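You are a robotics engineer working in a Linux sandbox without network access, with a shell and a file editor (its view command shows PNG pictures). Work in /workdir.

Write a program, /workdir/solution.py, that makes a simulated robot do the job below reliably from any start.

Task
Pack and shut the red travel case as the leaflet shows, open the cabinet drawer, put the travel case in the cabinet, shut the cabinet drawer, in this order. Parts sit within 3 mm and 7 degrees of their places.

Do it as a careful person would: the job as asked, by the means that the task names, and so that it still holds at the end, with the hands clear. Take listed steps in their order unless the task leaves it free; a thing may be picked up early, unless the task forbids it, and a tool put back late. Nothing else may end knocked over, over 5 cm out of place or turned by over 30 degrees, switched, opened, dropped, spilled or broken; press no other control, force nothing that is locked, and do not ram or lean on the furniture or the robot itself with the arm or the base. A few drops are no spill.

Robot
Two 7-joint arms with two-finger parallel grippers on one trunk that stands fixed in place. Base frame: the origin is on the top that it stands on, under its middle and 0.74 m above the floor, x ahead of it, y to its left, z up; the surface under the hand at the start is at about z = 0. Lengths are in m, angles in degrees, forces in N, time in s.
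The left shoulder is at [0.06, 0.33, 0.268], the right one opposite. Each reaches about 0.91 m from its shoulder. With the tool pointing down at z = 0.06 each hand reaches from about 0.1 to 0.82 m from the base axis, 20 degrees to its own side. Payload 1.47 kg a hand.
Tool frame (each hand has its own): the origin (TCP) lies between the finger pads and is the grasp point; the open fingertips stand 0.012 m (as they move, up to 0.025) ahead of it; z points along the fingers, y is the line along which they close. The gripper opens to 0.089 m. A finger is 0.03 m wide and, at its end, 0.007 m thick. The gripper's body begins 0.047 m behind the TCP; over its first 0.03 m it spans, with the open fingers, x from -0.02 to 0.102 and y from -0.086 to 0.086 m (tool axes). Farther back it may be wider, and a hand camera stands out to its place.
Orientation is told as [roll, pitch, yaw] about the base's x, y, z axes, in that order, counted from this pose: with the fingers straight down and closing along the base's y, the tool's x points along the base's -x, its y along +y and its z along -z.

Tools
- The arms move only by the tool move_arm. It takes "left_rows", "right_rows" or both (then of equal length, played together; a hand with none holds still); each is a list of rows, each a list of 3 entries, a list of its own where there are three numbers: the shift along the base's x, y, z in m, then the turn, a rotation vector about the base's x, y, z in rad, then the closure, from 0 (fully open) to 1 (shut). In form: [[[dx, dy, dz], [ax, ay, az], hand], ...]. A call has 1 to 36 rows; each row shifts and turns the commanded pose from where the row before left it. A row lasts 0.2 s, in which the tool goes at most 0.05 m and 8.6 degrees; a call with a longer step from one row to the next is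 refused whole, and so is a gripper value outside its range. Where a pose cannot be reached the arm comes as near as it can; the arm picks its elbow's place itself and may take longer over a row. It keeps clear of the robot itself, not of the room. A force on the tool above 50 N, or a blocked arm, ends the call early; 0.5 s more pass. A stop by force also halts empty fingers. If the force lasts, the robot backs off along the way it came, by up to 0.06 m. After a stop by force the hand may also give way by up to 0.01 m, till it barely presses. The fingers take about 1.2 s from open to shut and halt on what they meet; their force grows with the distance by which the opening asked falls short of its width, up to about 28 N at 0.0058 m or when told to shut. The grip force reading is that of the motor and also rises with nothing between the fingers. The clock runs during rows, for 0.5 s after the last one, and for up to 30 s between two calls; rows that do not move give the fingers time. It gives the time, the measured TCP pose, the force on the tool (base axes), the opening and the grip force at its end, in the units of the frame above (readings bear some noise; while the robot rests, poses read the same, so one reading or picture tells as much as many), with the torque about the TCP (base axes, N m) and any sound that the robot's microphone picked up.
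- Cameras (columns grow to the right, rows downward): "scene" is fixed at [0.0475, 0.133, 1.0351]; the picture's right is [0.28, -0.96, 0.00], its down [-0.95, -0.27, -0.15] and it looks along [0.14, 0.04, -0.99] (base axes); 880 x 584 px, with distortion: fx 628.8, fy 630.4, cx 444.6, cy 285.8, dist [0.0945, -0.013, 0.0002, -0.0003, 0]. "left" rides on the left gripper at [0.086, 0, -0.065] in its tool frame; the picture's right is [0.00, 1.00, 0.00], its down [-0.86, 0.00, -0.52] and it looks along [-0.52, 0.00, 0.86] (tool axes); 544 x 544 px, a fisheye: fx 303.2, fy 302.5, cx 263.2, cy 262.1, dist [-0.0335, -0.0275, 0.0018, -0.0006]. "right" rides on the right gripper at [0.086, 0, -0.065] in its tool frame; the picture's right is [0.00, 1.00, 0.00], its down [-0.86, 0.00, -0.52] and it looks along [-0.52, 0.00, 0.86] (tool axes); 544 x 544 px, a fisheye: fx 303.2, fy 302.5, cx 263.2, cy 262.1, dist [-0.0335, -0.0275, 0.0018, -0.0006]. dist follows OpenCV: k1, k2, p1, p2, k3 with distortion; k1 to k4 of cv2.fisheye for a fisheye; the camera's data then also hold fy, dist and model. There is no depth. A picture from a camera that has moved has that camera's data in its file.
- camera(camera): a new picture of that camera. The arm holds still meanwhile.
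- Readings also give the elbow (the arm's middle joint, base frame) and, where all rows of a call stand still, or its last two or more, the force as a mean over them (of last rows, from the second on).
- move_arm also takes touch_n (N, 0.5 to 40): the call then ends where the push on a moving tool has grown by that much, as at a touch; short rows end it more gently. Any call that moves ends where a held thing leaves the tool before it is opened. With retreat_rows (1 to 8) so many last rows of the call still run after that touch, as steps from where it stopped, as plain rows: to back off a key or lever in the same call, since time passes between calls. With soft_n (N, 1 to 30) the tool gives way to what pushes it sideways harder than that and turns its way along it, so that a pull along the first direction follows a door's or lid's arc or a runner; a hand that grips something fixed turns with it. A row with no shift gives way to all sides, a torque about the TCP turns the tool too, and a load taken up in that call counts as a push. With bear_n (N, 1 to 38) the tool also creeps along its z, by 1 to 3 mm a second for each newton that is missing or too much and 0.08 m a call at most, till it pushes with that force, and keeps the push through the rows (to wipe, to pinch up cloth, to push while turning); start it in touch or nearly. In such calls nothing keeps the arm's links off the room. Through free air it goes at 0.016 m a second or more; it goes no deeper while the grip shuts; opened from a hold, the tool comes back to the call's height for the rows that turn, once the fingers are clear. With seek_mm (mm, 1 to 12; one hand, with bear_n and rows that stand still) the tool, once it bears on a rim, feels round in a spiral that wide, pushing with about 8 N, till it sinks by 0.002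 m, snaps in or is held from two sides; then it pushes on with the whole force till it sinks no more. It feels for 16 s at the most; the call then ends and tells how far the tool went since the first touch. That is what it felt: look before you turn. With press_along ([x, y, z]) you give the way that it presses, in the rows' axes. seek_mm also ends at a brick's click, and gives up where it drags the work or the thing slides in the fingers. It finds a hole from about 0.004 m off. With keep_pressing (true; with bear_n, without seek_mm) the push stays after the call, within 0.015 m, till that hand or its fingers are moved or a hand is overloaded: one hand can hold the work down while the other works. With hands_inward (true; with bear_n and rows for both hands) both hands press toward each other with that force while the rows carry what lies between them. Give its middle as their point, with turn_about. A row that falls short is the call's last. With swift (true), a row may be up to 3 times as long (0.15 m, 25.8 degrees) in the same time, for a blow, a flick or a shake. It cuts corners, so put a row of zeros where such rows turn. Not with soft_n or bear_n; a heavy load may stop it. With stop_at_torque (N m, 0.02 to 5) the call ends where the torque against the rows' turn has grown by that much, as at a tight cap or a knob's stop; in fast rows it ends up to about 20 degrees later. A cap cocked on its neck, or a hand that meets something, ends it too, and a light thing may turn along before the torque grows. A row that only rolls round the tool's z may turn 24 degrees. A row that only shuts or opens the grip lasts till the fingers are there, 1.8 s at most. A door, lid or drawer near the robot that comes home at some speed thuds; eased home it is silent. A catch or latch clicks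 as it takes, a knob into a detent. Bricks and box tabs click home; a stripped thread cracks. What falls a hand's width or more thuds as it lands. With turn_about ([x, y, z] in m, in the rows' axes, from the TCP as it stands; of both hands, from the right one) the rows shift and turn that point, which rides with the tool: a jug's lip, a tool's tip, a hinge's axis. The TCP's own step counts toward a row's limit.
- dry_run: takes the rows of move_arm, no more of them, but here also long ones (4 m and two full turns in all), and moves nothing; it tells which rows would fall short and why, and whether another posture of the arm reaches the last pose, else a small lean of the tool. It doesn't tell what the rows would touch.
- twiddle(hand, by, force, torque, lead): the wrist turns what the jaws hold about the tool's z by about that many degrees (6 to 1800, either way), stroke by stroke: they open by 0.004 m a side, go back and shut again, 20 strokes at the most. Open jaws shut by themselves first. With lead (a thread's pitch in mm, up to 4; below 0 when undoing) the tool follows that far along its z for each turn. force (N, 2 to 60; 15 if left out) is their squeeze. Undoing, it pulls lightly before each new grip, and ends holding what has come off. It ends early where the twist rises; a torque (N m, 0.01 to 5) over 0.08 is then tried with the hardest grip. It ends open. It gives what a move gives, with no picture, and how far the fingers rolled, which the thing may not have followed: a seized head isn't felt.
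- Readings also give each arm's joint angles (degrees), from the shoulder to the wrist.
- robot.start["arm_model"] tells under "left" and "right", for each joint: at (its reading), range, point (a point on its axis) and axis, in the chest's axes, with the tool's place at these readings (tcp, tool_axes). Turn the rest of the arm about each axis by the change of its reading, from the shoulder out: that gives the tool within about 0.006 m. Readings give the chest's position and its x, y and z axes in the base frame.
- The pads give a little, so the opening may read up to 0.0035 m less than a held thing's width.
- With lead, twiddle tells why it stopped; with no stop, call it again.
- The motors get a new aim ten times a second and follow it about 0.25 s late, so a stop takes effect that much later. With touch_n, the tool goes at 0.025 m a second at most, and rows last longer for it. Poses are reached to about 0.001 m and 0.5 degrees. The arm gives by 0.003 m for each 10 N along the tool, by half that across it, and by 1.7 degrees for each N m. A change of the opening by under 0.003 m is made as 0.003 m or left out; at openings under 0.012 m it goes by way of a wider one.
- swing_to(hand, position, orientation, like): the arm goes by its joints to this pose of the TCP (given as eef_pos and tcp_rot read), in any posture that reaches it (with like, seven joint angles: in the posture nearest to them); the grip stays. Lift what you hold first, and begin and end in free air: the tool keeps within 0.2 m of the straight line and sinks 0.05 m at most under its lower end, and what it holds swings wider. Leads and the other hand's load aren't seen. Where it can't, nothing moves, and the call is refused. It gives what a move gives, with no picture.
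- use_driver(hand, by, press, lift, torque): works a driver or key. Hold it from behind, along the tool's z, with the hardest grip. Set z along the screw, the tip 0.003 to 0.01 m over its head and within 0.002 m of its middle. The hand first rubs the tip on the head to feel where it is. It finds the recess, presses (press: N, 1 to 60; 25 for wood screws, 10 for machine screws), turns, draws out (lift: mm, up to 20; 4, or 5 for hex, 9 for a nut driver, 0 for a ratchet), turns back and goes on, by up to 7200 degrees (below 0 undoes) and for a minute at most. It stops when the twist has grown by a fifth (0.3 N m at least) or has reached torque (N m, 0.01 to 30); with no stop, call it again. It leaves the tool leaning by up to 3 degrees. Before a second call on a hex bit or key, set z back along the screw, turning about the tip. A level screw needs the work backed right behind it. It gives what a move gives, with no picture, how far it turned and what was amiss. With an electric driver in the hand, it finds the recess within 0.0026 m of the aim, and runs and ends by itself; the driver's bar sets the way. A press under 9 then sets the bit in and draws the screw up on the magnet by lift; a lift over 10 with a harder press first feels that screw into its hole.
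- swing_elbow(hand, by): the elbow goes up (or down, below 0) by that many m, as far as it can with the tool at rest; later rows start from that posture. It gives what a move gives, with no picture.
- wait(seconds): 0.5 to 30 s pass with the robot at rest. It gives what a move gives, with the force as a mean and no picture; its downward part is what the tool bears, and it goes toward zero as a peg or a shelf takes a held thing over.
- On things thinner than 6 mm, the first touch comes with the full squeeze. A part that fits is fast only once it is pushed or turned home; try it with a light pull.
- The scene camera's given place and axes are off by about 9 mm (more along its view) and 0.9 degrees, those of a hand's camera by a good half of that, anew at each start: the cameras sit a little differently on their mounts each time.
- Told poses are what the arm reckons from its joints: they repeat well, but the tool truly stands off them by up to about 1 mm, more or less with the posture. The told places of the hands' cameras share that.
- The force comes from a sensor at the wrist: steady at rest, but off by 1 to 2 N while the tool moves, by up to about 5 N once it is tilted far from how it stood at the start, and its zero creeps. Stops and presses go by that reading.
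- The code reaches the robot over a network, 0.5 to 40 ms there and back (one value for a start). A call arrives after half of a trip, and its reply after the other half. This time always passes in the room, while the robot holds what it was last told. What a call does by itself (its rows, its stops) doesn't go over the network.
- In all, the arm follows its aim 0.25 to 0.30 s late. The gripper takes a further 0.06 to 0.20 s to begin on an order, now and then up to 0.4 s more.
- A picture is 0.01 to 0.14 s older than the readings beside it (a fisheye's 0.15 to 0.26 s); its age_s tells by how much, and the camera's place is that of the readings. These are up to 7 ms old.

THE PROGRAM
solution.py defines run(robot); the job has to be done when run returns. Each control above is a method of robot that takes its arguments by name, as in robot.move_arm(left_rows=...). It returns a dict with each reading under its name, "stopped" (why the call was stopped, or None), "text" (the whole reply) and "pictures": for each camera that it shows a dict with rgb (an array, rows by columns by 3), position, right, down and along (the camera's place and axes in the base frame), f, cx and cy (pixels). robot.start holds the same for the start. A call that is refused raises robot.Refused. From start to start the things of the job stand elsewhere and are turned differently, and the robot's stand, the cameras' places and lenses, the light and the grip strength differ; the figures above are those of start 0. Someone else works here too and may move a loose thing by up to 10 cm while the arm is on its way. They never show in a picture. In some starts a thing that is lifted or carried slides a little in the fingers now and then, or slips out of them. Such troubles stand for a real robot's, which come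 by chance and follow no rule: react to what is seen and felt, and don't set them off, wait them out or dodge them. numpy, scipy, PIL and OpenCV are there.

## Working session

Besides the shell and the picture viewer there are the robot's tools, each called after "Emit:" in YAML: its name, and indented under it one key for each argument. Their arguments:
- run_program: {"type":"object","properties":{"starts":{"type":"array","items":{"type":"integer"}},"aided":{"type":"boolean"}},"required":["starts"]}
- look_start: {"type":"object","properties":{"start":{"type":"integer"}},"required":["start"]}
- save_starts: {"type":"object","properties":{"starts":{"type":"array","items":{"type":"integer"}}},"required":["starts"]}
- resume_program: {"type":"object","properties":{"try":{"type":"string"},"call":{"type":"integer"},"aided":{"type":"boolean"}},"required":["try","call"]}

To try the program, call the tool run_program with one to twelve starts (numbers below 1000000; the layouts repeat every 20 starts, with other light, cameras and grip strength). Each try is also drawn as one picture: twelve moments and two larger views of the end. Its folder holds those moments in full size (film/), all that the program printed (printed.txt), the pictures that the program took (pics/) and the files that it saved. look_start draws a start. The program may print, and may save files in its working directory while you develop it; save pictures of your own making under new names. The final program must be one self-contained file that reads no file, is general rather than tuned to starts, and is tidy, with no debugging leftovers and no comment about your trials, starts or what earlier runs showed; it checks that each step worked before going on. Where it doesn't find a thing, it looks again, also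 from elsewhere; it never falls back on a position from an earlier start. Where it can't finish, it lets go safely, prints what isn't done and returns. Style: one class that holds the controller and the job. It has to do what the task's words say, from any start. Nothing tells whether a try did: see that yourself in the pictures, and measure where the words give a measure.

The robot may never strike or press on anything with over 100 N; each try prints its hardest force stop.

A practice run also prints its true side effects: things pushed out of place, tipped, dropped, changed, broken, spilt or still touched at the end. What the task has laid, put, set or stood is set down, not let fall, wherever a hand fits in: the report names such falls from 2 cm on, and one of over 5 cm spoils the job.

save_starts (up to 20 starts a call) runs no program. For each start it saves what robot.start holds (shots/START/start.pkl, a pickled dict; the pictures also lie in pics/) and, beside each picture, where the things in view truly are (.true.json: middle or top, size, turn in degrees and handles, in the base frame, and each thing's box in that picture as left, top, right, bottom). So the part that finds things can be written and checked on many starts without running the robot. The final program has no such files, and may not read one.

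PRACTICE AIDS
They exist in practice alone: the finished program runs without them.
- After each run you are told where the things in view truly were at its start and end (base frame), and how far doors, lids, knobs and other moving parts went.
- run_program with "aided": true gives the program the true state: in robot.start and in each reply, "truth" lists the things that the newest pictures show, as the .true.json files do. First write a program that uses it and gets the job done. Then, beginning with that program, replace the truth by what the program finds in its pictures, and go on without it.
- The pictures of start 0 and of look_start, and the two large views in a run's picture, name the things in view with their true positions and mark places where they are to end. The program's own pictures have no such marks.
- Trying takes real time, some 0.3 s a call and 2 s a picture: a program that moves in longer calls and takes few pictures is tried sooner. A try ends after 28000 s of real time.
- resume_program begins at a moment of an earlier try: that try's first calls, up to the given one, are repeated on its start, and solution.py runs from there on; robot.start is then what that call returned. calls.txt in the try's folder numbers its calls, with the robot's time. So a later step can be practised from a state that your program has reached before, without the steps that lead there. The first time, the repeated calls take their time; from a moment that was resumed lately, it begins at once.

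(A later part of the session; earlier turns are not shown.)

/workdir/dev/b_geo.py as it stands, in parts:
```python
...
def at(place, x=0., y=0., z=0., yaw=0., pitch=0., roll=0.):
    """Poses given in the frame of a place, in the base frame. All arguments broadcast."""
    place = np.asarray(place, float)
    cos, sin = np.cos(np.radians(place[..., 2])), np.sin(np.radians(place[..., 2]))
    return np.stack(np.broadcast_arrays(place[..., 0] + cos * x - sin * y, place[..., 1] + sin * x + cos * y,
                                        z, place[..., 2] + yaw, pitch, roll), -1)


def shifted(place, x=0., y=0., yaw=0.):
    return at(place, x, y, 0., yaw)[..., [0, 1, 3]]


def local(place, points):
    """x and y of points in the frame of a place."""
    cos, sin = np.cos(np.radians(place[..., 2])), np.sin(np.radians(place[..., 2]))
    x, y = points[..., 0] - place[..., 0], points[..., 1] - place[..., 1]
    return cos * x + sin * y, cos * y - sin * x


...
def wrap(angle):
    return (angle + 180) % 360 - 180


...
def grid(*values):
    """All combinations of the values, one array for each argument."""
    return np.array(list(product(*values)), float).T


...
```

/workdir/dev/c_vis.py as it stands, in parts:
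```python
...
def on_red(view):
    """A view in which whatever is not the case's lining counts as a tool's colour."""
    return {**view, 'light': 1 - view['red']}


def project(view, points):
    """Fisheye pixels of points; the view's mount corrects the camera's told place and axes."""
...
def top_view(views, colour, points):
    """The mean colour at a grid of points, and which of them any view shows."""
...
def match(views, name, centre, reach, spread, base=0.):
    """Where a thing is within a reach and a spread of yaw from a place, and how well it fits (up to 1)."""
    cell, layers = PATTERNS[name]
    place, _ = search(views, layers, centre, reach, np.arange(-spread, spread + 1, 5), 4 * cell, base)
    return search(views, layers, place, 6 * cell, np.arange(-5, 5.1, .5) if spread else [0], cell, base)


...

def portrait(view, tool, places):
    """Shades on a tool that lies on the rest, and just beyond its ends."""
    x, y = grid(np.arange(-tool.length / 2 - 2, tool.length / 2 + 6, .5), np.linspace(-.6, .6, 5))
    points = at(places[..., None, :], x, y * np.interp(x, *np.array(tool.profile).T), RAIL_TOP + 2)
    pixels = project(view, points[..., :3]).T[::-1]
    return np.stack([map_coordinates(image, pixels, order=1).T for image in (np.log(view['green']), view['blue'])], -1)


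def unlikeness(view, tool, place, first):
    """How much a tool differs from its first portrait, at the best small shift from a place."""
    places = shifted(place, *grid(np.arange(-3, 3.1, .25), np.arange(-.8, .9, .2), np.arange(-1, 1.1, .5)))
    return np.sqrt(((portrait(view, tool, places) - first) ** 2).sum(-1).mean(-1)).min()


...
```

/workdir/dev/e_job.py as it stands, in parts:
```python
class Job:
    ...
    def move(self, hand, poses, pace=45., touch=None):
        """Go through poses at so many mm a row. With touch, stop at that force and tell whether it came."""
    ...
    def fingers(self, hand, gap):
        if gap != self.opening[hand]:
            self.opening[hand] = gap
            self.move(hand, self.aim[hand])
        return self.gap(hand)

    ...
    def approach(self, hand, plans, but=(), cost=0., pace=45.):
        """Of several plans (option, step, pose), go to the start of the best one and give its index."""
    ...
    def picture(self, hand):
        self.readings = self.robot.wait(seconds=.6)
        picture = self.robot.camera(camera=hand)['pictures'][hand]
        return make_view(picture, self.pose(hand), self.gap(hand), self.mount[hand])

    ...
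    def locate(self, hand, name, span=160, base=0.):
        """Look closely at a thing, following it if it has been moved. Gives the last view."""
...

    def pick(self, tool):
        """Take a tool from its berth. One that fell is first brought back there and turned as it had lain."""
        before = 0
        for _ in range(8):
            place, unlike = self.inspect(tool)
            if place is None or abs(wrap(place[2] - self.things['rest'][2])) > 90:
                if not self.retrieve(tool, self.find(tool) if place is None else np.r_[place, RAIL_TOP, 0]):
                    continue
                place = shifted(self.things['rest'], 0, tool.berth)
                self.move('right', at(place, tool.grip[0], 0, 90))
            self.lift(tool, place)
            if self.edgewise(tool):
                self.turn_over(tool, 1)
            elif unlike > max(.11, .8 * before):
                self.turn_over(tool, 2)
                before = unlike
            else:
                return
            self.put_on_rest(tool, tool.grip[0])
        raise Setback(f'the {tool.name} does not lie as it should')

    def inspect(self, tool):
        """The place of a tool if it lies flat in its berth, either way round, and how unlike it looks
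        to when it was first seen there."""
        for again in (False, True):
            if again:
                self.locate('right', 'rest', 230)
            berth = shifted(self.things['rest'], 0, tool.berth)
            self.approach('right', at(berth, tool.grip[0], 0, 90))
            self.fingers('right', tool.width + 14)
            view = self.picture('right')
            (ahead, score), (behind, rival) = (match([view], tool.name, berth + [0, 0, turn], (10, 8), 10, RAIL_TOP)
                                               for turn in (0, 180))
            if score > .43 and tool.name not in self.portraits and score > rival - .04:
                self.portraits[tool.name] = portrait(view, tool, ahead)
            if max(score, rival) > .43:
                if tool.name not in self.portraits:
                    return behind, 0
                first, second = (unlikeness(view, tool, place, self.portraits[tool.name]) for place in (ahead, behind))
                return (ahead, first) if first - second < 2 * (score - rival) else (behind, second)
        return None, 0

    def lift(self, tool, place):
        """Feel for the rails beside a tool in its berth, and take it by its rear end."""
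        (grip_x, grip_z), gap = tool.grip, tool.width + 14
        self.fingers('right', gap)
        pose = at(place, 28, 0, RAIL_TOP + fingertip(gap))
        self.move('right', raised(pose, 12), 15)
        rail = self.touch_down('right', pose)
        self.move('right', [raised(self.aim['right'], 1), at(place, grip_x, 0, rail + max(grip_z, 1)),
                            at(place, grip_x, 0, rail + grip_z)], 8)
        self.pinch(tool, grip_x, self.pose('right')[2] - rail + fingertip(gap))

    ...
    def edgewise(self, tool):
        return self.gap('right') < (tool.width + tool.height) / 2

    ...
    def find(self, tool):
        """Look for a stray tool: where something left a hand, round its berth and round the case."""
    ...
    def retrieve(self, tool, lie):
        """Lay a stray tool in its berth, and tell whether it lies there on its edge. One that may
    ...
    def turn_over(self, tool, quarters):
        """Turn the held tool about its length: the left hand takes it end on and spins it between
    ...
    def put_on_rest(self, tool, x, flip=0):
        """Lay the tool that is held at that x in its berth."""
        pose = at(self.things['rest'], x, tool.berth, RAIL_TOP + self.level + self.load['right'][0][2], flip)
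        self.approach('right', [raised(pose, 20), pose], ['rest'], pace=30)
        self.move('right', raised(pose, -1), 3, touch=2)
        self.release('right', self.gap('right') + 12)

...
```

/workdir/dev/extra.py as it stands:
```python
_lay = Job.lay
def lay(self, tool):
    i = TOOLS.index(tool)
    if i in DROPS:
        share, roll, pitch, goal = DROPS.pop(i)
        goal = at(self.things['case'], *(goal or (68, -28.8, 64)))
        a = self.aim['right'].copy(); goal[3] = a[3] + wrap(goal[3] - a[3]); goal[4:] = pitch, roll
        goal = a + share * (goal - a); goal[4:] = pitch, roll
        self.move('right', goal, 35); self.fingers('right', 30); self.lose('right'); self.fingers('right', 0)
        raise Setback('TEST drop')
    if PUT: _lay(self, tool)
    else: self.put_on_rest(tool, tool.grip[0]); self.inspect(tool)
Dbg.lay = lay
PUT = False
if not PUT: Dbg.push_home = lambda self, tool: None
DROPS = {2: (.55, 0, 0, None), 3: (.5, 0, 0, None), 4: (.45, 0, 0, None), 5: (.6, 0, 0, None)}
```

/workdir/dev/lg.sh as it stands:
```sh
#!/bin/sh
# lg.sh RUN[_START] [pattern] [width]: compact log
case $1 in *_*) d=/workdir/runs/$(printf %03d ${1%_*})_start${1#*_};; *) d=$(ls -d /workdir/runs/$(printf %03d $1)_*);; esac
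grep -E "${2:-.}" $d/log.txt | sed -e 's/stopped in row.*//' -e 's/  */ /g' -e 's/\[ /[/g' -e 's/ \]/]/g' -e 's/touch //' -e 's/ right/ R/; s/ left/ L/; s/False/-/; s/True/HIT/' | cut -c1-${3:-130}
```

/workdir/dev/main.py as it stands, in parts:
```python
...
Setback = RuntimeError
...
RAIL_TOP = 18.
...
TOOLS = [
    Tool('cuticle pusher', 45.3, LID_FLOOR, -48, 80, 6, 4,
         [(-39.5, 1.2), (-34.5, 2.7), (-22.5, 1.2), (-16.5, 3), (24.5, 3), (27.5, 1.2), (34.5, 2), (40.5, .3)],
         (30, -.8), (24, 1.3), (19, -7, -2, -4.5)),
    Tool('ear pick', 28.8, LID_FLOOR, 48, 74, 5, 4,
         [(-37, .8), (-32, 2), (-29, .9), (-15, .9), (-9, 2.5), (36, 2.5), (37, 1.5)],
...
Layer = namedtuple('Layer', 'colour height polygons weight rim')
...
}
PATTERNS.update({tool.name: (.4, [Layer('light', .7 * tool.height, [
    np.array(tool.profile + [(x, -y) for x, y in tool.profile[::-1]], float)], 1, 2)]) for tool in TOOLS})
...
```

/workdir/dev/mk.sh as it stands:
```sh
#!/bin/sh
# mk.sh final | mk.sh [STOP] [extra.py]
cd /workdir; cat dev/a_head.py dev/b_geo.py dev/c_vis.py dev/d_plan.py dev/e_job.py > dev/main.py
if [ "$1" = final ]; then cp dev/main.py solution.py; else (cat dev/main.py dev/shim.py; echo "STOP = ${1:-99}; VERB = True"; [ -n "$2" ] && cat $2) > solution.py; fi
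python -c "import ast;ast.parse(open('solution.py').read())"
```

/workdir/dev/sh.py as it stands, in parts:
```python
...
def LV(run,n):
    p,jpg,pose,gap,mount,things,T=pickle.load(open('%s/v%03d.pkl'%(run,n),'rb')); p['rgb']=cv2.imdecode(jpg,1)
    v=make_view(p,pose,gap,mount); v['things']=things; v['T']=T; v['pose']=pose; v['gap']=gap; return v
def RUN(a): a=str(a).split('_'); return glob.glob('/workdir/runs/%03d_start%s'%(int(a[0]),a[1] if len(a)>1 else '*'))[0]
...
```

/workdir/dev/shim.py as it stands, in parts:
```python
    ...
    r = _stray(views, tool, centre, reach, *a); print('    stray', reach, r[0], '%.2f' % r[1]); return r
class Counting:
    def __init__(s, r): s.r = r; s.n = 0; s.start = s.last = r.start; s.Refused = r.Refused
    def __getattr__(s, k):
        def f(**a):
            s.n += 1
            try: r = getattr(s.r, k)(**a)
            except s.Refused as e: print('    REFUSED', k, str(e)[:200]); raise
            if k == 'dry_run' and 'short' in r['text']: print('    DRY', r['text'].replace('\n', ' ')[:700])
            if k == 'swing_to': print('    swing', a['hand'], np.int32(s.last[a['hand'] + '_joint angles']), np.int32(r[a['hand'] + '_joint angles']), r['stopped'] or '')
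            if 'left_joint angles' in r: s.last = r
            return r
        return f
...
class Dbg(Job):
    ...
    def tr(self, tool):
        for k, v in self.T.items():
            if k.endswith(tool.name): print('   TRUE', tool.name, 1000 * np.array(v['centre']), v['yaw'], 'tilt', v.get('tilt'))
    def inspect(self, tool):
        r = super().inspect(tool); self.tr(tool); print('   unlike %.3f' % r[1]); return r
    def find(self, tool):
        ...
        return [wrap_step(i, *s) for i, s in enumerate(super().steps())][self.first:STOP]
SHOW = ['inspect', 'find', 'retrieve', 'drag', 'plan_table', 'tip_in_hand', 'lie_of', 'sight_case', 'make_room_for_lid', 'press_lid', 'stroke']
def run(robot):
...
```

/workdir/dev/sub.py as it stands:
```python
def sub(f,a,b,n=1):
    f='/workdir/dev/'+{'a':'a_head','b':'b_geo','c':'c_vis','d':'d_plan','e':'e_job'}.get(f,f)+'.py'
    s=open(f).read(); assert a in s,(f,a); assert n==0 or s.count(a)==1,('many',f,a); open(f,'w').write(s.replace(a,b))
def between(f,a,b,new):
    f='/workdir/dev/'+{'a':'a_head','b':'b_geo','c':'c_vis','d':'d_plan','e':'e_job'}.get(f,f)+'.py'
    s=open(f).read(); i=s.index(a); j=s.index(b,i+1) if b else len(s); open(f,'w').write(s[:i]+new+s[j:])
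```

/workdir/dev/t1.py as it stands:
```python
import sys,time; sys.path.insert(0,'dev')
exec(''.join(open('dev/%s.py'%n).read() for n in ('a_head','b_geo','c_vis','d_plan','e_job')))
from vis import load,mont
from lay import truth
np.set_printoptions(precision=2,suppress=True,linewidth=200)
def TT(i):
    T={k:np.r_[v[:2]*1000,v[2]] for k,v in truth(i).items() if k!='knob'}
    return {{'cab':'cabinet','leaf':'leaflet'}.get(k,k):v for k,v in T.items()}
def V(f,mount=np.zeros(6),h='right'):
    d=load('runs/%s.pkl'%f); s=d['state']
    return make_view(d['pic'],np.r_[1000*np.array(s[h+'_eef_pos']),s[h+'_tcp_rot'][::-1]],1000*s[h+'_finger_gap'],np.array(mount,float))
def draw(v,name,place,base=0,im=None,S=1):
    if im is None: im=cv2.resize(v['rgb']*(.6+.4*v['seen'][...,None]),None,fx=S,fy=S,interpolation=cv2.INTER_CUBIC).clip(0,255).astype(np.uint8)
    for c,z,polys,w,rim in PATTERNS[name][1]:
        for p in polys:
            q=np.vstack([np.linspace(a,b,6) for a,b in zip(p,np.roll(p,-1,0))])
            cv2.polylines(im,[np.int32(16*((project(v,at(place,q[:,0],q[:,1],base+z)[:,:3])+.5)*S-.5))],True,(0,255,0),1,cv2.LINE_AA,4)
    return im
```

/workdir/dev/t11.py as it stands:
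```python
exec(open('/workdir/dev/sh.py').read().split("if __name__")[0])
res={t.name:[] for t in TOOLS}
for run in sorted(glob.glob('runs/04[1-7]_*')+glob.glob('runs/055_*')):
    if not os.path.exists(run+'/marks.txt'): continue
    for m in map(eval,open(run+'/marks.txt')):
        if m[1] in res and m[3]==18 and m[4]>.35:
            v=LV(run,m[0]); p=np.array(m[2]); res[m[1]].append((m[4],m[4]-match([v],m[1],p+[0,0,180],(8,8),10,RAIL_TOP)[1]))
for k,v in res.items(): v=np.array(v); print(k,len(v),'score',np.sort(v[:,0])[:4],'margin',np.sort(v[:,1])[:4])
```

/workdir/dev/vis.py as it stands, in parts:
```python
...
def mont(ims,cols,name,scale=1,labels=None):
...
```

```bash
cd /workdir; dev/lg.sh 65 "." 140 | awk '/retrieve -/{n++} n==1' | head -22; cat > /tmp/ed.py <<'EOF'
exec(open('dev/sub.py').read())
sub('a', "PATTERNS.update({tool.name: (.4, [Layer('light', .7", "PATTERNS.update({tool.name: (.4, [Layer('blue' if tool.name == 'tweezers' else 'light', .7")
sub('c', "return {**view, 'light': 1 - view['red']}", "return {**view, 'light': 1 - view['red'], 'blue': 1 - view['red']}")
between('c', 'def portrait(', 'def unlikeness(', '''def portrait(view, tool, places):
    """The shades on a tool that lies on the rest, and how far its blue reaches if it is blue."""
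    x, y = grid(np.arange(-tool.length / 2 - 2, tool.length / 2 + 6, .5), np.linspace(-.6, .6, 5))
    points = at(places[..., None, :], x, y * np.interp(x, *np.array(tool.profile).T), RAIL_TOP + 2)
    pixels = project(view, points[..., :3]).T[::-1]
    green, blue = (map_coordinates(view[colour], pixels, order=1).T for colour in ('green', 'blue'))
    return np.stack([np.log(green) * (abs(x) < tool.length / 2 - 3), blue], -1)


''')
EOF
python /tmp/ed.py; cat > dev/t10.py <<'EOF'
exec(open('/workdir/dev/sh.py').read().split("if __name__")[0])
import re
for run in sys.argv[1:]:
    R=RUN(run); n=None; seq=[]
    for l in open(R+'/log.txt'):
        if l.startswith('  pic'): n=int(l.split()[1])
        m=re.match(r'   TRUE ([a-z ]+) \[',l)
        if m and (m[1],n) not in seq: seq.append((m[1],n))
    for tool in TOOLS:
        out=[]; ref=None
        for name,n in seq:
            if name!=tool.name: continue
            v=LV(R,n); berth=shifted(v['things']['rest'],0,tool.berth)
            if abs(v['pose'][2]-90)>2 or np.linalg.norm(v['pose'][:2]-shifted(berth,tool.grip[0])[:2])>3: continue
            tv=[t for k,t in v['T'].items() if k.endswith(tool.name)][0]
            (a,s),(b,r)=[match([v],tool.name,berth+[0,0,t],(10,8),10,RAIL_TOP) for t in (0,180)]
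            if max(s,r)<.43: continue
            if ref is None: ref=portrait(v,tool,a)
            out.append('%d%s %.2f/%.2f u%.3f'%(tv['tilt'],'R'*int(abs(wrap(tv['yaw']-berth[2]))>90),s,r,unlikeness(v,tool,a if s>r else b,ref)))
        if out: print(run,tool.name[:6],' | '.join(out))
EOF
python dev/t10.py 62 63 64 65; python dev/t11.py | tail -1
```

```text
 retrieve -
 MOVED filep [134 -51 18] 18
 pic 22 R [296.1 -192. 89.3 -102.5 -0.3 -0.3] j [29 -24 1 166 0 39 -47] t=654
 match nail file [304.9 -147.3 -102.5] d [-5.2 -1.2 0.] 0.73
 match nail file [303.3 -154.4 77.5] d [-2. 1.2 0.] 0.65
 TRUE nail file [305. -151. 20.] -102.0 tilt 0
 unlike 0.027
 inspect nail file (array([304.9, -147.3, -102.5]), np.float32(0.026516529))
 R - [299. -174.5 46.6 -102.5 -0.4 -0.3] off [0.2 0.2 -0.5] F [0.1 -0.2 -0.4] gap 21.1 
 R HIT [299.2 -174.4 43.2 -102.5 -0.3 -0.2] off [0.4 0.3 5.1] F [0.1 -0.2 0.1] gap 24.0 
 closed R [295.8 -187.7 42.6 -102.5 0.2 0.2] gap 9.2 grip 28.3 F [0.4 -0.3 0.]
 R HIT [295.8 -193.4 42.5 -102.5 0.2 0.1] off [-0.3 -0.7 0.9] F [0.4 0. 0.4] gap 9.2 
 MOVED filep [-1 -6 0] -1
 pic 23 R [295.6 -192.5 89.4 -102.5 0.2 0.1] j [29 -25 1 166 0 38 -47] t=673
 match nail file [304. -153.3 -102.5] d [0.8 -0.8 0.] 0.65
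 match nail file [303.3 -158.4 78.] d [-6. 0.4 0.5] 0.63
 TRUE nail file [304. -157. 20.] -103.0 tilt 0
 unlike 0.210
 inspect nail file (array([304. , -153.3, -102.5]), np.float32(0.20971875))
== 8 pack the fingernail clipper call 516 t=673 real 126
 pic 24 R [236.3 -168.4 89.6 -102.5 0. 0.] j [36 -34 7 172 6 42 -39] t=678
 match fingernail clipper [242.3 -138. -102.5] d [-0.8 -0.4 0.] 0.72
62 cuticl 0 0.69/0.60 u0.000 | 180 0.69/0.60 u0.325 | 0 0.66/0.54 u0.034
62 ear pi 0 0.65/0.42 u0.000 | 176 0.53/0.31 u0.417 | 0 0.67/0.43 u0.086
63 cuticl 0 0.65/0.57 u0.000 | 180 0.66/0.58 u0.287 | 0 0.63/0.57 u0.036
63 ear pi 0 0.61/0.42 u0.000 | 175 0.50/0.31 u0.369 | 0 0.61/0.43 u0.071
63 nail f 0 0.74/0.65 u0.000 | 174 0.73/0.63 u0.148 | 0 0.72/0.64 u0.023
63 finger 0 0.77/0.52 u0.000 | 175 0.67/0.44 u0.262 | 0 0.73/0.55 u0.031
63 toenai 0 0.66/0.51 u0.000 | 175 0.69/0.56 u0.250 | 0 0.68/0.58 u0.029
63 tweeze 0 0.69/0.63 u0.000 | 177 0.71/0.65 u0.122 | 0 0.69/0.63 u0.052
64 cuticl 0 0.65/0.56 u0.000 | 180 0.67/0.58 u0.279 | 0 0.66/0.58 u0.033 | 0 0.66/0.57 u0.038
64 ear pi 0 0.62/0.42 u0.000 | 0 0.62/0.38 u0.079 | 0 0.63/0.41 u0.063
64 nail f 0 0.75/0.66 u0.000 | 17 0.56/0.54 u0.192 | 8R 0.51/0.55 u0.225
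65 nail f 0 0.73/0.65 u0.000 | 0 0.73/0.64 u0.024 | 0 0.65/0.63 u0.088
65 finger 0 0.72/0.55 u0.000 | 0 0.76/0.58 u0.060 | 0 0.73/0.52 u0.027
65 toenai 0 0.66/0.52 u0.000 | 0 0.66/0.56 u0.021 | 0 0.61/0.56 u0.034
65 tweeze 0 0.67/0.62 u0.000 | 0 0.69/0.64 u0.063 | 0R 0.69/0.73 u0.090 | 177R 0.67/0.70 u0.088 | 177R 0.69/0.72 u0.087
tweezers 13 score [0.6  0.68 0.74 0.74] margin [-0.    0.02  0.02  0.02]
```

```bash
cd /workdir; cat > /tmp/t.py <<'EOF'
exec(open('/workdir/dev/sh.py').read().split("if __name__")[0])
ims=[]; tool=TOOLS[5]; prof=[]
for run in sorted(glob.glob('runs/04[1-7]_*')+glob.glob('runs/055_*')):
    if not os.path.exists(run+'/marks.txt'): continue
    for m in map(eval,open(run+'/marks.txt')):
        if m[1]==tool.name and m[3]==18 and m[4]>.35:
            v=LV(run,m[0]); p=np.array(m[2]); (a,s),(b,r)=[match([v],m[1],p+[0,0,t],(8,8),10,RAIL_TOP) for t in (0,180)]
            x,y=np.mgrid[-48:48:.25,-8:8:.25]; im,_=top_view([v],'blue',at(a,x,y,21.5)[...,:3]); prof.append(im.sum(1)/8)
            ims.append(np.uint8(255*np.dstack([im]*3))); print(run[5:],'%.2f %.2f'%(s,r),np.array(local(p,a)).round(1),end='; ')
print(); print(np.c_[x[:,0],np.mean(prof,0),np.std(prof,0)][32:-16:12].T.round(1))
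mont(ims,13,'v/a.png')
EOF
python /tmp/t.py
```

```text
041_start1 0.79 0.73 [-1.2  0. ]; 041_start2 0.78 0.73 [-1.2  0.4]; 041_start3 0.66 0.60 [-2.8  0. ]; 041_start6 0.74 0.69 [-1.2  0.4]; 047_start10 0.77 0.70 [-0.4  0.4]; 047_start11 0.80 0.74 [0.  0.4]; 047_start12 0.78 0.71 [0. 0.]; 047_start7 0.76 0.70 [-0.4  0.4]; 047_start8 0.70 0.65 [0.  0.4]; 047_start9 0.77 0.71 [0. 0.]; 055_start14 0.70 0.66 [-1.6  0.4]; 055_start16 0.80 0.76 [-0.   0.4]; 055_start18 0.80 0.76 [-0.4  0.4]; 
[[-40.  -37.  -34.  -31.  -28.  -25.  -22.  -19.  -16.  -13.  -10.   -7.   -4.   -1.    2.    5.    8.   11.   14.   17.   20.   23.   26.   29.   32.   35.   38.   41. ]
 [  0.    1.3   2.7   3.5   3.6   3.9   4.1   4.    3.9   4.2   4.3   4.3   4.4   4.5   4.6   4.8   4.9   5.3   4.6   4.3   4.2   3.7   3.1   2.7   1.9   1.5   1.1   0. ]
 [  0.    0.6   0.2   0.1   0.1   0.1   0.2   0.1   0.1   0.2   0.2   0.2   0.2   0.2   0.2   0.3   0.1   0.3   0.2   0.2   0.3   0.4   0.4   0.5   0.3   0.3   0.2   0. ]]
```

View /workdir/v/a.png

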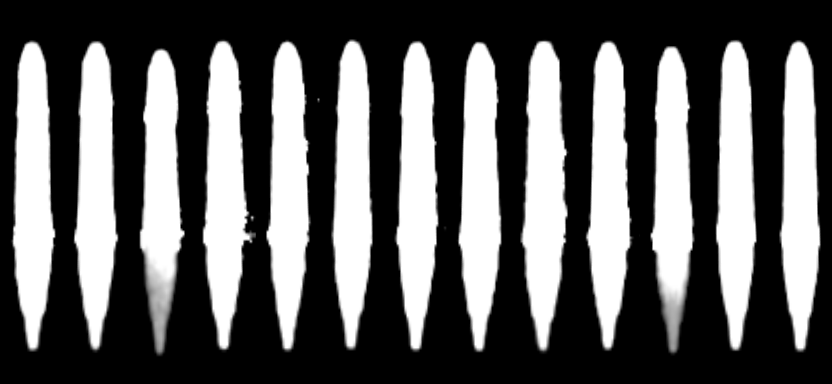

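```bash
cd /workdir; cat > /tmp/ed.py <<'EOF'
exec(open('dev/sub.py').read())
between('e', '    def pick(self, tool):', '    def lift(self, tool, place):', '''    def pick(self, tool):
        """Take a tool from its berth. One that fell is first brought back there and turned as it had
        lain: it is upside down if it looks unlike its portrait, unless its other face did more so."""
        other_face = 0
        for _ in range(8):
            view, place = self.inspect(tool)
            if place is None or abs(wrap(place[2] - self.things['rest'][2])) > 90:
                other_face = unlike = 0
                if not self.retrieve(tool, self.find(tool) if place is None else np.r_[place, RAIL_TOP, 0]):
                    continue
                place = shifted(self.things['rest'], 0, tool.berth)
                self.move('right', at(place, tool.grip[0], 0, 90))
            else:
                unlike = unlikeness(view, tool, place, self.portraits.setdefault(tool.name, portrait(view, tool, place)))
            self.lift(tool, place)
            if self.edgewise(tool):
                self.turn_over(tool, 1)
            elif unlike > max(.1, .8 * other_face):
                self.turn_over(tool, 2)
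                other_face = unlike
            else:
                return
            self.put_on_rest(tool, tool.grip[0])
        raise Setback(f'the {tool.name} does not lie as it should')

    def inspect(self, tool):
        """A view of a tool's berth, and the tool's place if it lies flat there, either way round."""
        for again in (False, True):
            if again:
                self.locate('right', 'rest', 230)
            berth = shifted(self.things['rest'], 0, tool.berth)
            self.approach('right', at(berth, tool.grip[0], 0, 90))
            self.fingers('right', tool.width + 14)
            view = self.picture('right')
            (ahead, score), (behind, rival) = (match([view], tool.name, berth + [0, 0, turn], (10, 8), 10, RAIL_TOP)
                                               for turn in (0, 180))
            if max(score, rival) > .43:
                return view, behind if rival > score and self.lost else ahead
        return view, None

''')
sub('shim', "r = super().inspect(tool); self.tr(tool); print('   unlike %.3f' % r[1]); return r", "r = super().inspect(tool); self.tr(tool); return r")
sub('shim', "SHOW = ['inspect', 'find',", "SHOW = ['find',")
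sub('shim', "class Counting:", """_unl = unlikeness
def unlikeness(*a):
    r = _unl(*a); print('   unlike %.3f' % r); return r
class Counting:""")
EOF
python /tmp/ed.py; mv dev/extra.py dev/x_droptest.py; dev/mk.sh
```

```text
(no output)
```

Emit:
run_program:
  starts: [12,17,15,19]
  aided: true

```text
start 12: the program ran to its end; ended at 1121 s after 754 calls; force stops 0; side effects: none; picture: runs/066_start12/film.png
truly, at the start (base frame, m): travel case middle [0.395, -0.098, 0.007], turned -122.0 degrees; knurled cuticle pusher middle [0.308, -0.299, 0.02], turned -82.0 degrees; brass ear pick middle [0.403, -0.286, 0.02], turned -82.0 degrees; pocket nail file middle [0.34, -0.294, 0.02], turned -82.0 degrees; fingernail clipper middle [0.276, -0.303, 0.021], turned -82.0 degrees; slant tweezers middle [0.435, -0.281, 0.021], turned -82.0 degrees; toenail clipper middle [0.372, -0.29, 0.022], turned -82.0 degrees; cabinet drawer middle [0.427, 0.239, 0.034], slid to 0.0 (shut 0.0, open 0.135); one drawer cabinet middle [0.452, 0.225, 0.046], turned -119.0 degrees; manicure leaflet middle [0.609, -0.163, 0.133], turned -92.0 degrees; tool rest middle [0.356, -0.292, 0.009], turned -82.0 degrees; travel case lid middle [0.445, -0.128, 0.004], turned to 180.0 degrees (shut 0.0, open 180.0); knurled cuticle pusher elastic middle [0.47, -0.118, 0.009], slid to -0.0 (shut 0.0, open 0.004); brass ear pick elastic middle [0.456, -0.11, 0.009], slid to -0.0 (shut 0.0, open 0.004); pocket nail file elastic middle [0.442, -0.101, 0.009], slid to -0.0 (shut 0.0, open 0.004); fingernail clipper elastic middle [0.421, -0.088, 0.007], slid to -0.0 (shut 0.0, open 0.004)
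truly, at the end (base frame, m): cabinet drawer middle [0.426, 0.238, 0.034], slid to -0.0 (shut 0.0, open 0.135)
truly, parts that move: cabinet drawer slides from 0 (shut) to 135 (open) mm: 0 at the start, 0 to 135 on the way, -0 at the end; travel case lid turns from 0 (shut) to 180 (open) degrees: 180 at the start, -0 to 181 on the way, -0 at the end; knurled cuticle pusher elastic slides from 0 (shut) to 4 (open) mm: -0 at the start, -0 to 0.3 on the way, 0.3 at the end; brass ear pick elastic slides from 0 (shut) to 4 (open) mm: -0 at the start, -0 to 0.3 on the way, 0.3 at the end; pocket nail file elastic slides from 0 (shut) to 4 (open) mm: -0 at the start, -0 to 0.3 on the way, 0.3 at the end; fingernail clipper elastic slides from 0 (shut) to 4 (open) mm: -0 at the start, -0 to 0.4 on the way, 0.3 at the end; toenail clipper elastic slides from 0 (shut) to 4 (open) mm: -0 at the start, -0 to 0.4 on the way, 0.3 at the end; slant tweezers elastic slides from 0 (shut) to 4 (open) mm: -0 at the start, -0 to 0.5 on the way, 0.4 at the end
Done.

start 17: the program ran to its end; ended at 815 s after 602 calls; force stops 0; side effects: none; picture: runs/066_start17/film.png
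truly, at the start (base frame, m): travel case middle [0.221, -0.103, 0.007], turned -1.0 degrees; knurled cuticle pusher middle [0.262, -0.216, 0.02], turned -124.0 degrees; brass ear pick middle [0.341, -0.27, 0.02], turned -124.0 degrees; pocket nail file middle [0.288, -0.234, 0.02], turned -124.0 degrees; fingernail clipper middle [0.236, -0.197, 0.021], turned -124.0 degrees; slant tweezers middle [0.368, -0.288, 0.021], turned -124.0 degrees; toenail clipper middle [0.315, -0.252, 0.022], turned -124.0 degrees; cabinet drawer middle [0.425, 0.082, 0.034], slid to 0.0 (shut 0.0, open 0.135); one drawer cabinet middle [0.454, 0.082, 0.046], turned -90.0 degrees; manicure leaflet middle [0.673, -0.199, 0.133], turned -86.0 degrees; tool rest middle [0.302, -0.243, 0.009], turned -124.0 degrees; travel case lid middle [0.223, -0.045, 0.004], turned to 180.0 degrees (shut 0.0, open 180.0); knurled cuticle pusher elastic middle [0.201, -0.028, 0.009], slid to -0.0 (shut 0.0, open 0.004); brass ear pick elastic middle [0.201, -0.045, 0.009], slid to -0.0 (shut 0.0, open 0.004); pocket nail file elastic middle [0.2, -0.061, 0.009], slid to -0.0 (shut 0.0, open 0.004); fingernail clipper elastic middle [0.2, -0.085, 0.007], slid to -0.0 (shut 0.0, open 0.004)
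truly, at the end (base frame, m): travel case middle [0.393, -0.245, 0.007], turned -125.0 degrees; knurled cuticle pusher middle [0.331, 0.09, 0.002], turned 93.0 degrees; brass ear pick middle [0.301, -0.168, 0.02], turned -123.0 degrees; pocket nail file middle [0.435, -0.29, 0.01], turned -94.0 degrees; fingernail clipper middle [0.194, -0.098, 0.021], turned -123.0 degrees; slant tweezers middle [0.328, -0.186, 0.021], turned -123.0 degrees; toenail clipper middle [0.274, -0.151, 0.022], turned -123.0 degrees; cabinet drawer middle [0.425, 0.082, 0.034], slid to -0.0 (shut 0.0, open 0.135); travel case lid middle [0.441, -0.278, 0.004], turned to 180.0 degrees (shut 0.0, open 180.0); pocket nail file elastic middle [0.44, -0.251, 0.009], slid to -0.0 (shut 0.0, open 0.004); brass ear pick elastic middle [0.453, -0.26, 0.009], slid to -0.0 (shut 0.0, open 0.004); fingernail clipper elastic middle [0.42, -0.237, 0.007], slid to -0.0 (shut 0.0, open 0.004); slant tweezers elastic middle [0.406, -0.228, 0.007], slid to -0.0 (shut 0.0, open 0.004); knurled cuticle pusher elastic middle [0.467, -0.27, 0.009], slid to -0.0 (shut 0.0, open 0.004); toenail clipper elastic middle [0.393, -0.218, 0.008], slid to -0.0 (shut 0.0, open 0.004); one drawer cabinet middle [0.454, 0.082, 0.046], turned -90.0 degrees
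truly, parts that move: cabinet drawer slides from 0 (shut) to 135 (open) mm: 0 at the start, 0 to 0 on the way, -0 at the end; travel case lid turns from 0 (shut) to 180 (open) degrees: 180 at the start, 163.3 to 181 on the way, 180 at the end; knurled cuticle pusher elastic slides from 0 (shut) to 4 (open) mm: -0 at the start, -0 to -0 on the way, -0 at the end; brass ear pick elastic slides from 0 (shut) to 4 (open) mm: -0 at the start, -0 to -0 on the way, -0 at the end; pocket nail file elastic slides from 0 (shut) to 4 (open) mm: -0 at the start, -0 to -0 on the way, -0 at the end; fingernail clipper elastic slides from 0 (shut) to 4 (open) mm: -0 at the start, -0 to -0 on the way, -0 at the end; toenail clipper elastic slides from 0 (shut) to 4 (open) mm: -0 at the start, -0 to -0 on the way, -0 at the end; slant tweezers elastic slides from 0 (shut) to 4 (open) mm: -0 at the start, -0 to -0 on the way, -0 at the end
make room to work: the right arm stopped: stopped in row 16 (right hand): the held thing left the tool; the commanded pose is now the measured one
make room to work: the fingers met something on the way down
make room to work: the fingers met something on the way down
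make room to work: the fingers met something on the way down
pack the cuticle pusher: the grip missed the cuticle pusher
pack the cuticle pusher: the grip missed the cuticle pusher
pack the cuticle pusher: the grip missed the cuticle pusher
pack the cuticle pusher: the grip missed the cuticle pusher
pack the cuticle pusher: the grip missed the cuticle pusher
pack the cuticle pusher: the grip missed the cuticle pusher
Not done: pack the cuticle pusher, pack the ear pick, pack the nail file, pack the fingernail clipper, pack the toenail clipper, pack the tweezers, shut the case, clear the drawer's way, open the drawer, put the case in the drawer, shut the drawer, tidy up

start 15: the program ran to its end; ended at 1318 s after 831 calls; force stops 0; side effects: none; picture: runs/066_start15/film.png
truly, at the start (base frame, m): travel case middle [0.253, -0.006, 0.007], turned -152.0 degrees; knurled cuticle pusher middle [0.147, -0.209, 0.02], turned -72.0 degrees; brass ear pick middle [0.238, -0.178, 0.02], turned -72.0 degrees; pocket nail file middle [0.177, -0.199, 0.02], turned -72.0 degrees; fingernail clipper middle [0.116, -0.219, 0.021], turned -72.0 degrees; slant tweezers middle [0.268, -0.168, 0.021], turned -72.0 degrees; toenail clipper middle [0.208, -0.189, 0.022], turned -72.0 degrees; cabinet drawer middle [0.413, 0.275, 0.034], slid to 0.0 (shut 0.0, open 0.135); manicure leaflet middle [0.572, -0.166, 0.133], turned -96.0 degrees; knurled cuticle pusher elastic middle [0.307, -0.061, 0.009], slid to -0.0 (shut 0.0, open 0.004); one drawer cabinet middle [0.439, 0.287, 0.046], turned -65.0 degrees; brass ear pick elastic middle [0.299, -0.047, 0.009], slid to -0.0 (shut 0.0, open 0.004); travel case lid middle [0.279, -0.057, 0.004],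 turned to 180.0 degrees (shut 0.0, open 180.0); pocket nail file elastic middle [0.291, -0.032, 0.009], slid to -0.0 (shut 0.0, open 0.004); tool rest middle [0.192, -0.194, 0.009], turned -72.0 degrees; fingernail clipper elastic middle [0.28, -0.01, 0.007], slid to -0.0 (shut 0.0, open 0.004)
truly, at the end (base frame, m): travel case middle [0.411, 0.274, 0.03], turned -66.0 degrees; cabinet drawer middle [0.413, 0.275, 0.034], slid to 0.0 (shut 0.0, open 0.135)
truly, parts that move: cabinet drawer slides from 0 (shut) to 135 (open) mm: 0 at the start, 0 to 135 on the way, 0 at the end; knurled cuticle pusher elastic slides from 0 (shut) to 4 (open) mm: -0 at the start, -0 to 0.3 on the way, 0.3 at the end; brass ear pick elastic slides from 0 (shut) to 4 (open) mm: -0 at the start, -0 to 0.3 on the way, 0.3 at the end; travel case lid turns from 0 (shut) to 180 (open) degrees: 180 at the start, -0 to 181 on the way, -0 at the end; pocket nail file elastic slides from 0 (shut) to 4 (open) mm: -0 at the start, -0 to 0.3 on the way, 0.3 at the end; fingernail clipper elastic slides from 0 (shut) to 4 (open) mm: -0 at the start, -0 to 0.3 on the way, 0.2 at the end; toenail clipper elastic slides from 0 (shut) to 4 (open) mm: -0 at the start, -0 to 0.3 on the way, 0.2 at the end; slant tweezers elastic slides from 0 (shut) to 4 (open) mm: -0 at the start, -0 to 0.5 on the way, 0.4 at the end
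Done.

start 19: the program ran to its end; ended at 1248 s after 852 calls; force stops 0; side effects: none; picture: runs/066_start19/film.png
truly, at the start (base frame, m): travel case middle [0.27, -0.119, 0.007], turned -21.0 degrees; knurled cuticle pusher middle [0.213, -0.263, 0.02], turned -86.0 degrees; brass ear pick middle [0.309, -0.256, 0.02], turned -86.0 degrees; pocket nail file middle [0.245, -0.261, 0.02], turned -86.0 degrees; fingernail clipper middle [0.181, -0.266, 0.021], turned -86.0 degrees; slant tweezers middle [0.341, -0.254, 0.021], turned -86.0 degrees; toenail clipper middle [0.277, -0.259, 0.022], turned -86.0 degrees; cabinet drawer middle [0.436, 0.198, 0.034], slid to 0.0 (shut 0.0, open 0.135); manicure leaflet middle [0.54, -0.189, 0.133], turned -78.0 degrees; one drawer cabinet middle [0.465, 0.197, 0.046], turned -93.0 degrees; tool rest middle [0.261, -0.26, 0.009], turned -86.0 degrees; toenail clipper elastic middle [0.243, -0.126, 0.008], slid to -0.0 (shut 0.0, open 0.004); slant tweezers elastic middle [0.249, -0.11, 0.007], slid to -0.0 (shut 0.0, open 0.004); fingernail clipper elastic middle [0.255, -0.095, 0.007], slid to -0.0 (shut 0.0, open 0.004); travel case lid middle [0.29, -0.065, 0.004], turned to 180.0 degrees (shut 0.0, open 180.0); pocket nail file elastic middle [0.264, -0.072, 0.009], slid to -0.0 (shut 0.0, open 0.004)
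truly, at the end (base frame, m): cabinet drawer middle [0.436, 0.199, 0.034], slid to 0.0 (shut 0.0, open 0.135)
truly, parts that move: cabinet drawer slides from 0 (shut) to 135 (open) mm: 0 at the start, 0 to 135 on the way, 0 at the end; toenail clipper elastic slides from 0 (shut) to 4 (open) mm: -0 at the start, -0 to 0.3 on the way, 0.2 at the end; slant tweezers elastic slides from 0 (shut) to 4 (open) mm: -0 at the start, -0 to 0.5 on the way, 0.4 at the end; fingernail clipper elastic slides from 0 (shut) to 4 (open) mm: -0 at the start, -0 to 0.4 on the way, 0.3 at the end; travel case lid turns from 0 (shut) to 180 (open) degrees: 180 at the start, -0 to 181 on the way, -0 at the end; pocket nail file elastic slides from 0 (shut) to 4 (open) mm: -0 at the start, -0 to 0.3 on the way, 0.3 at the end; brass ear pick elastic slides from 0 (shut) to 4 (open) mm: -0 at the start, -0 to 0.3 on the way, 0.3 at the end; knurled cuticle pusher elastic slides from 0 (shut) to 4 (open) mm: -0 at the start, -0 to 0.3 on the way, 0.3 at the end
Done.
```

```bash
cd /workdir && ls && ls runs 2>/dev/null | tail -5; wc -l dev/*.py
```

```text
dev
pics
runs
shots
solution.py
start0
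v
065_start8
066_start12
066_start15
066_start17
066_start19
   125 dev/a_head.py
   186 dev/b_geo.py
    49 dev/base.py
   232 dev/c_vis.py
    30 dev/col.py
   144 dev/d_plan.py
    25 dev/e1.py
    25 dev/e10.py
    27 dev/e11.py
    33 dev/e12.py
    28 dev/e13.py
    23 dev/e14.py
    24 dev/e15.py
    12 dev/e16.py
    35 dev/e2.py
    23 dev/e3.py
    15 dev/e4.py
    23 dev/e5.py
    16 dev/e6.py
    22 dev/e7.py
    26 dev/e8.py
    20 dev/e9.py
   925 dev/e_job.py
    67 dev/fit1.py
    16 dev/fk.py
    12 dev/inh.py
    33 dev/lay.py
    24 dev/lies.py
  1612 dev/main.py
    59 dev/plan0.py
    18 dev/plan1.py
     6 dev/rs.py
    18 dev/sh.py
   124 dev/shim.py
    80 dev/stray.py
     6 dev/sub.py
    18 dev/t1.py
    20 dev/t10.py
     8 dev/t11.py
    14 dev/t12.py
    16 dev/t2.py
     6 dev/t3.py
     7 dev/t4.py
    10 dev/t5.py
    16 dev/t6.py
    22 dev/t7.py
    21 dev/t8.py
     8 dev/t9.py
    10 dev/two.py
    43 dev/vis.py
    11 dev/x_drop.py
    16 dev/x_droptest.py
     9 dev/x_pics.py
  4398 total
```

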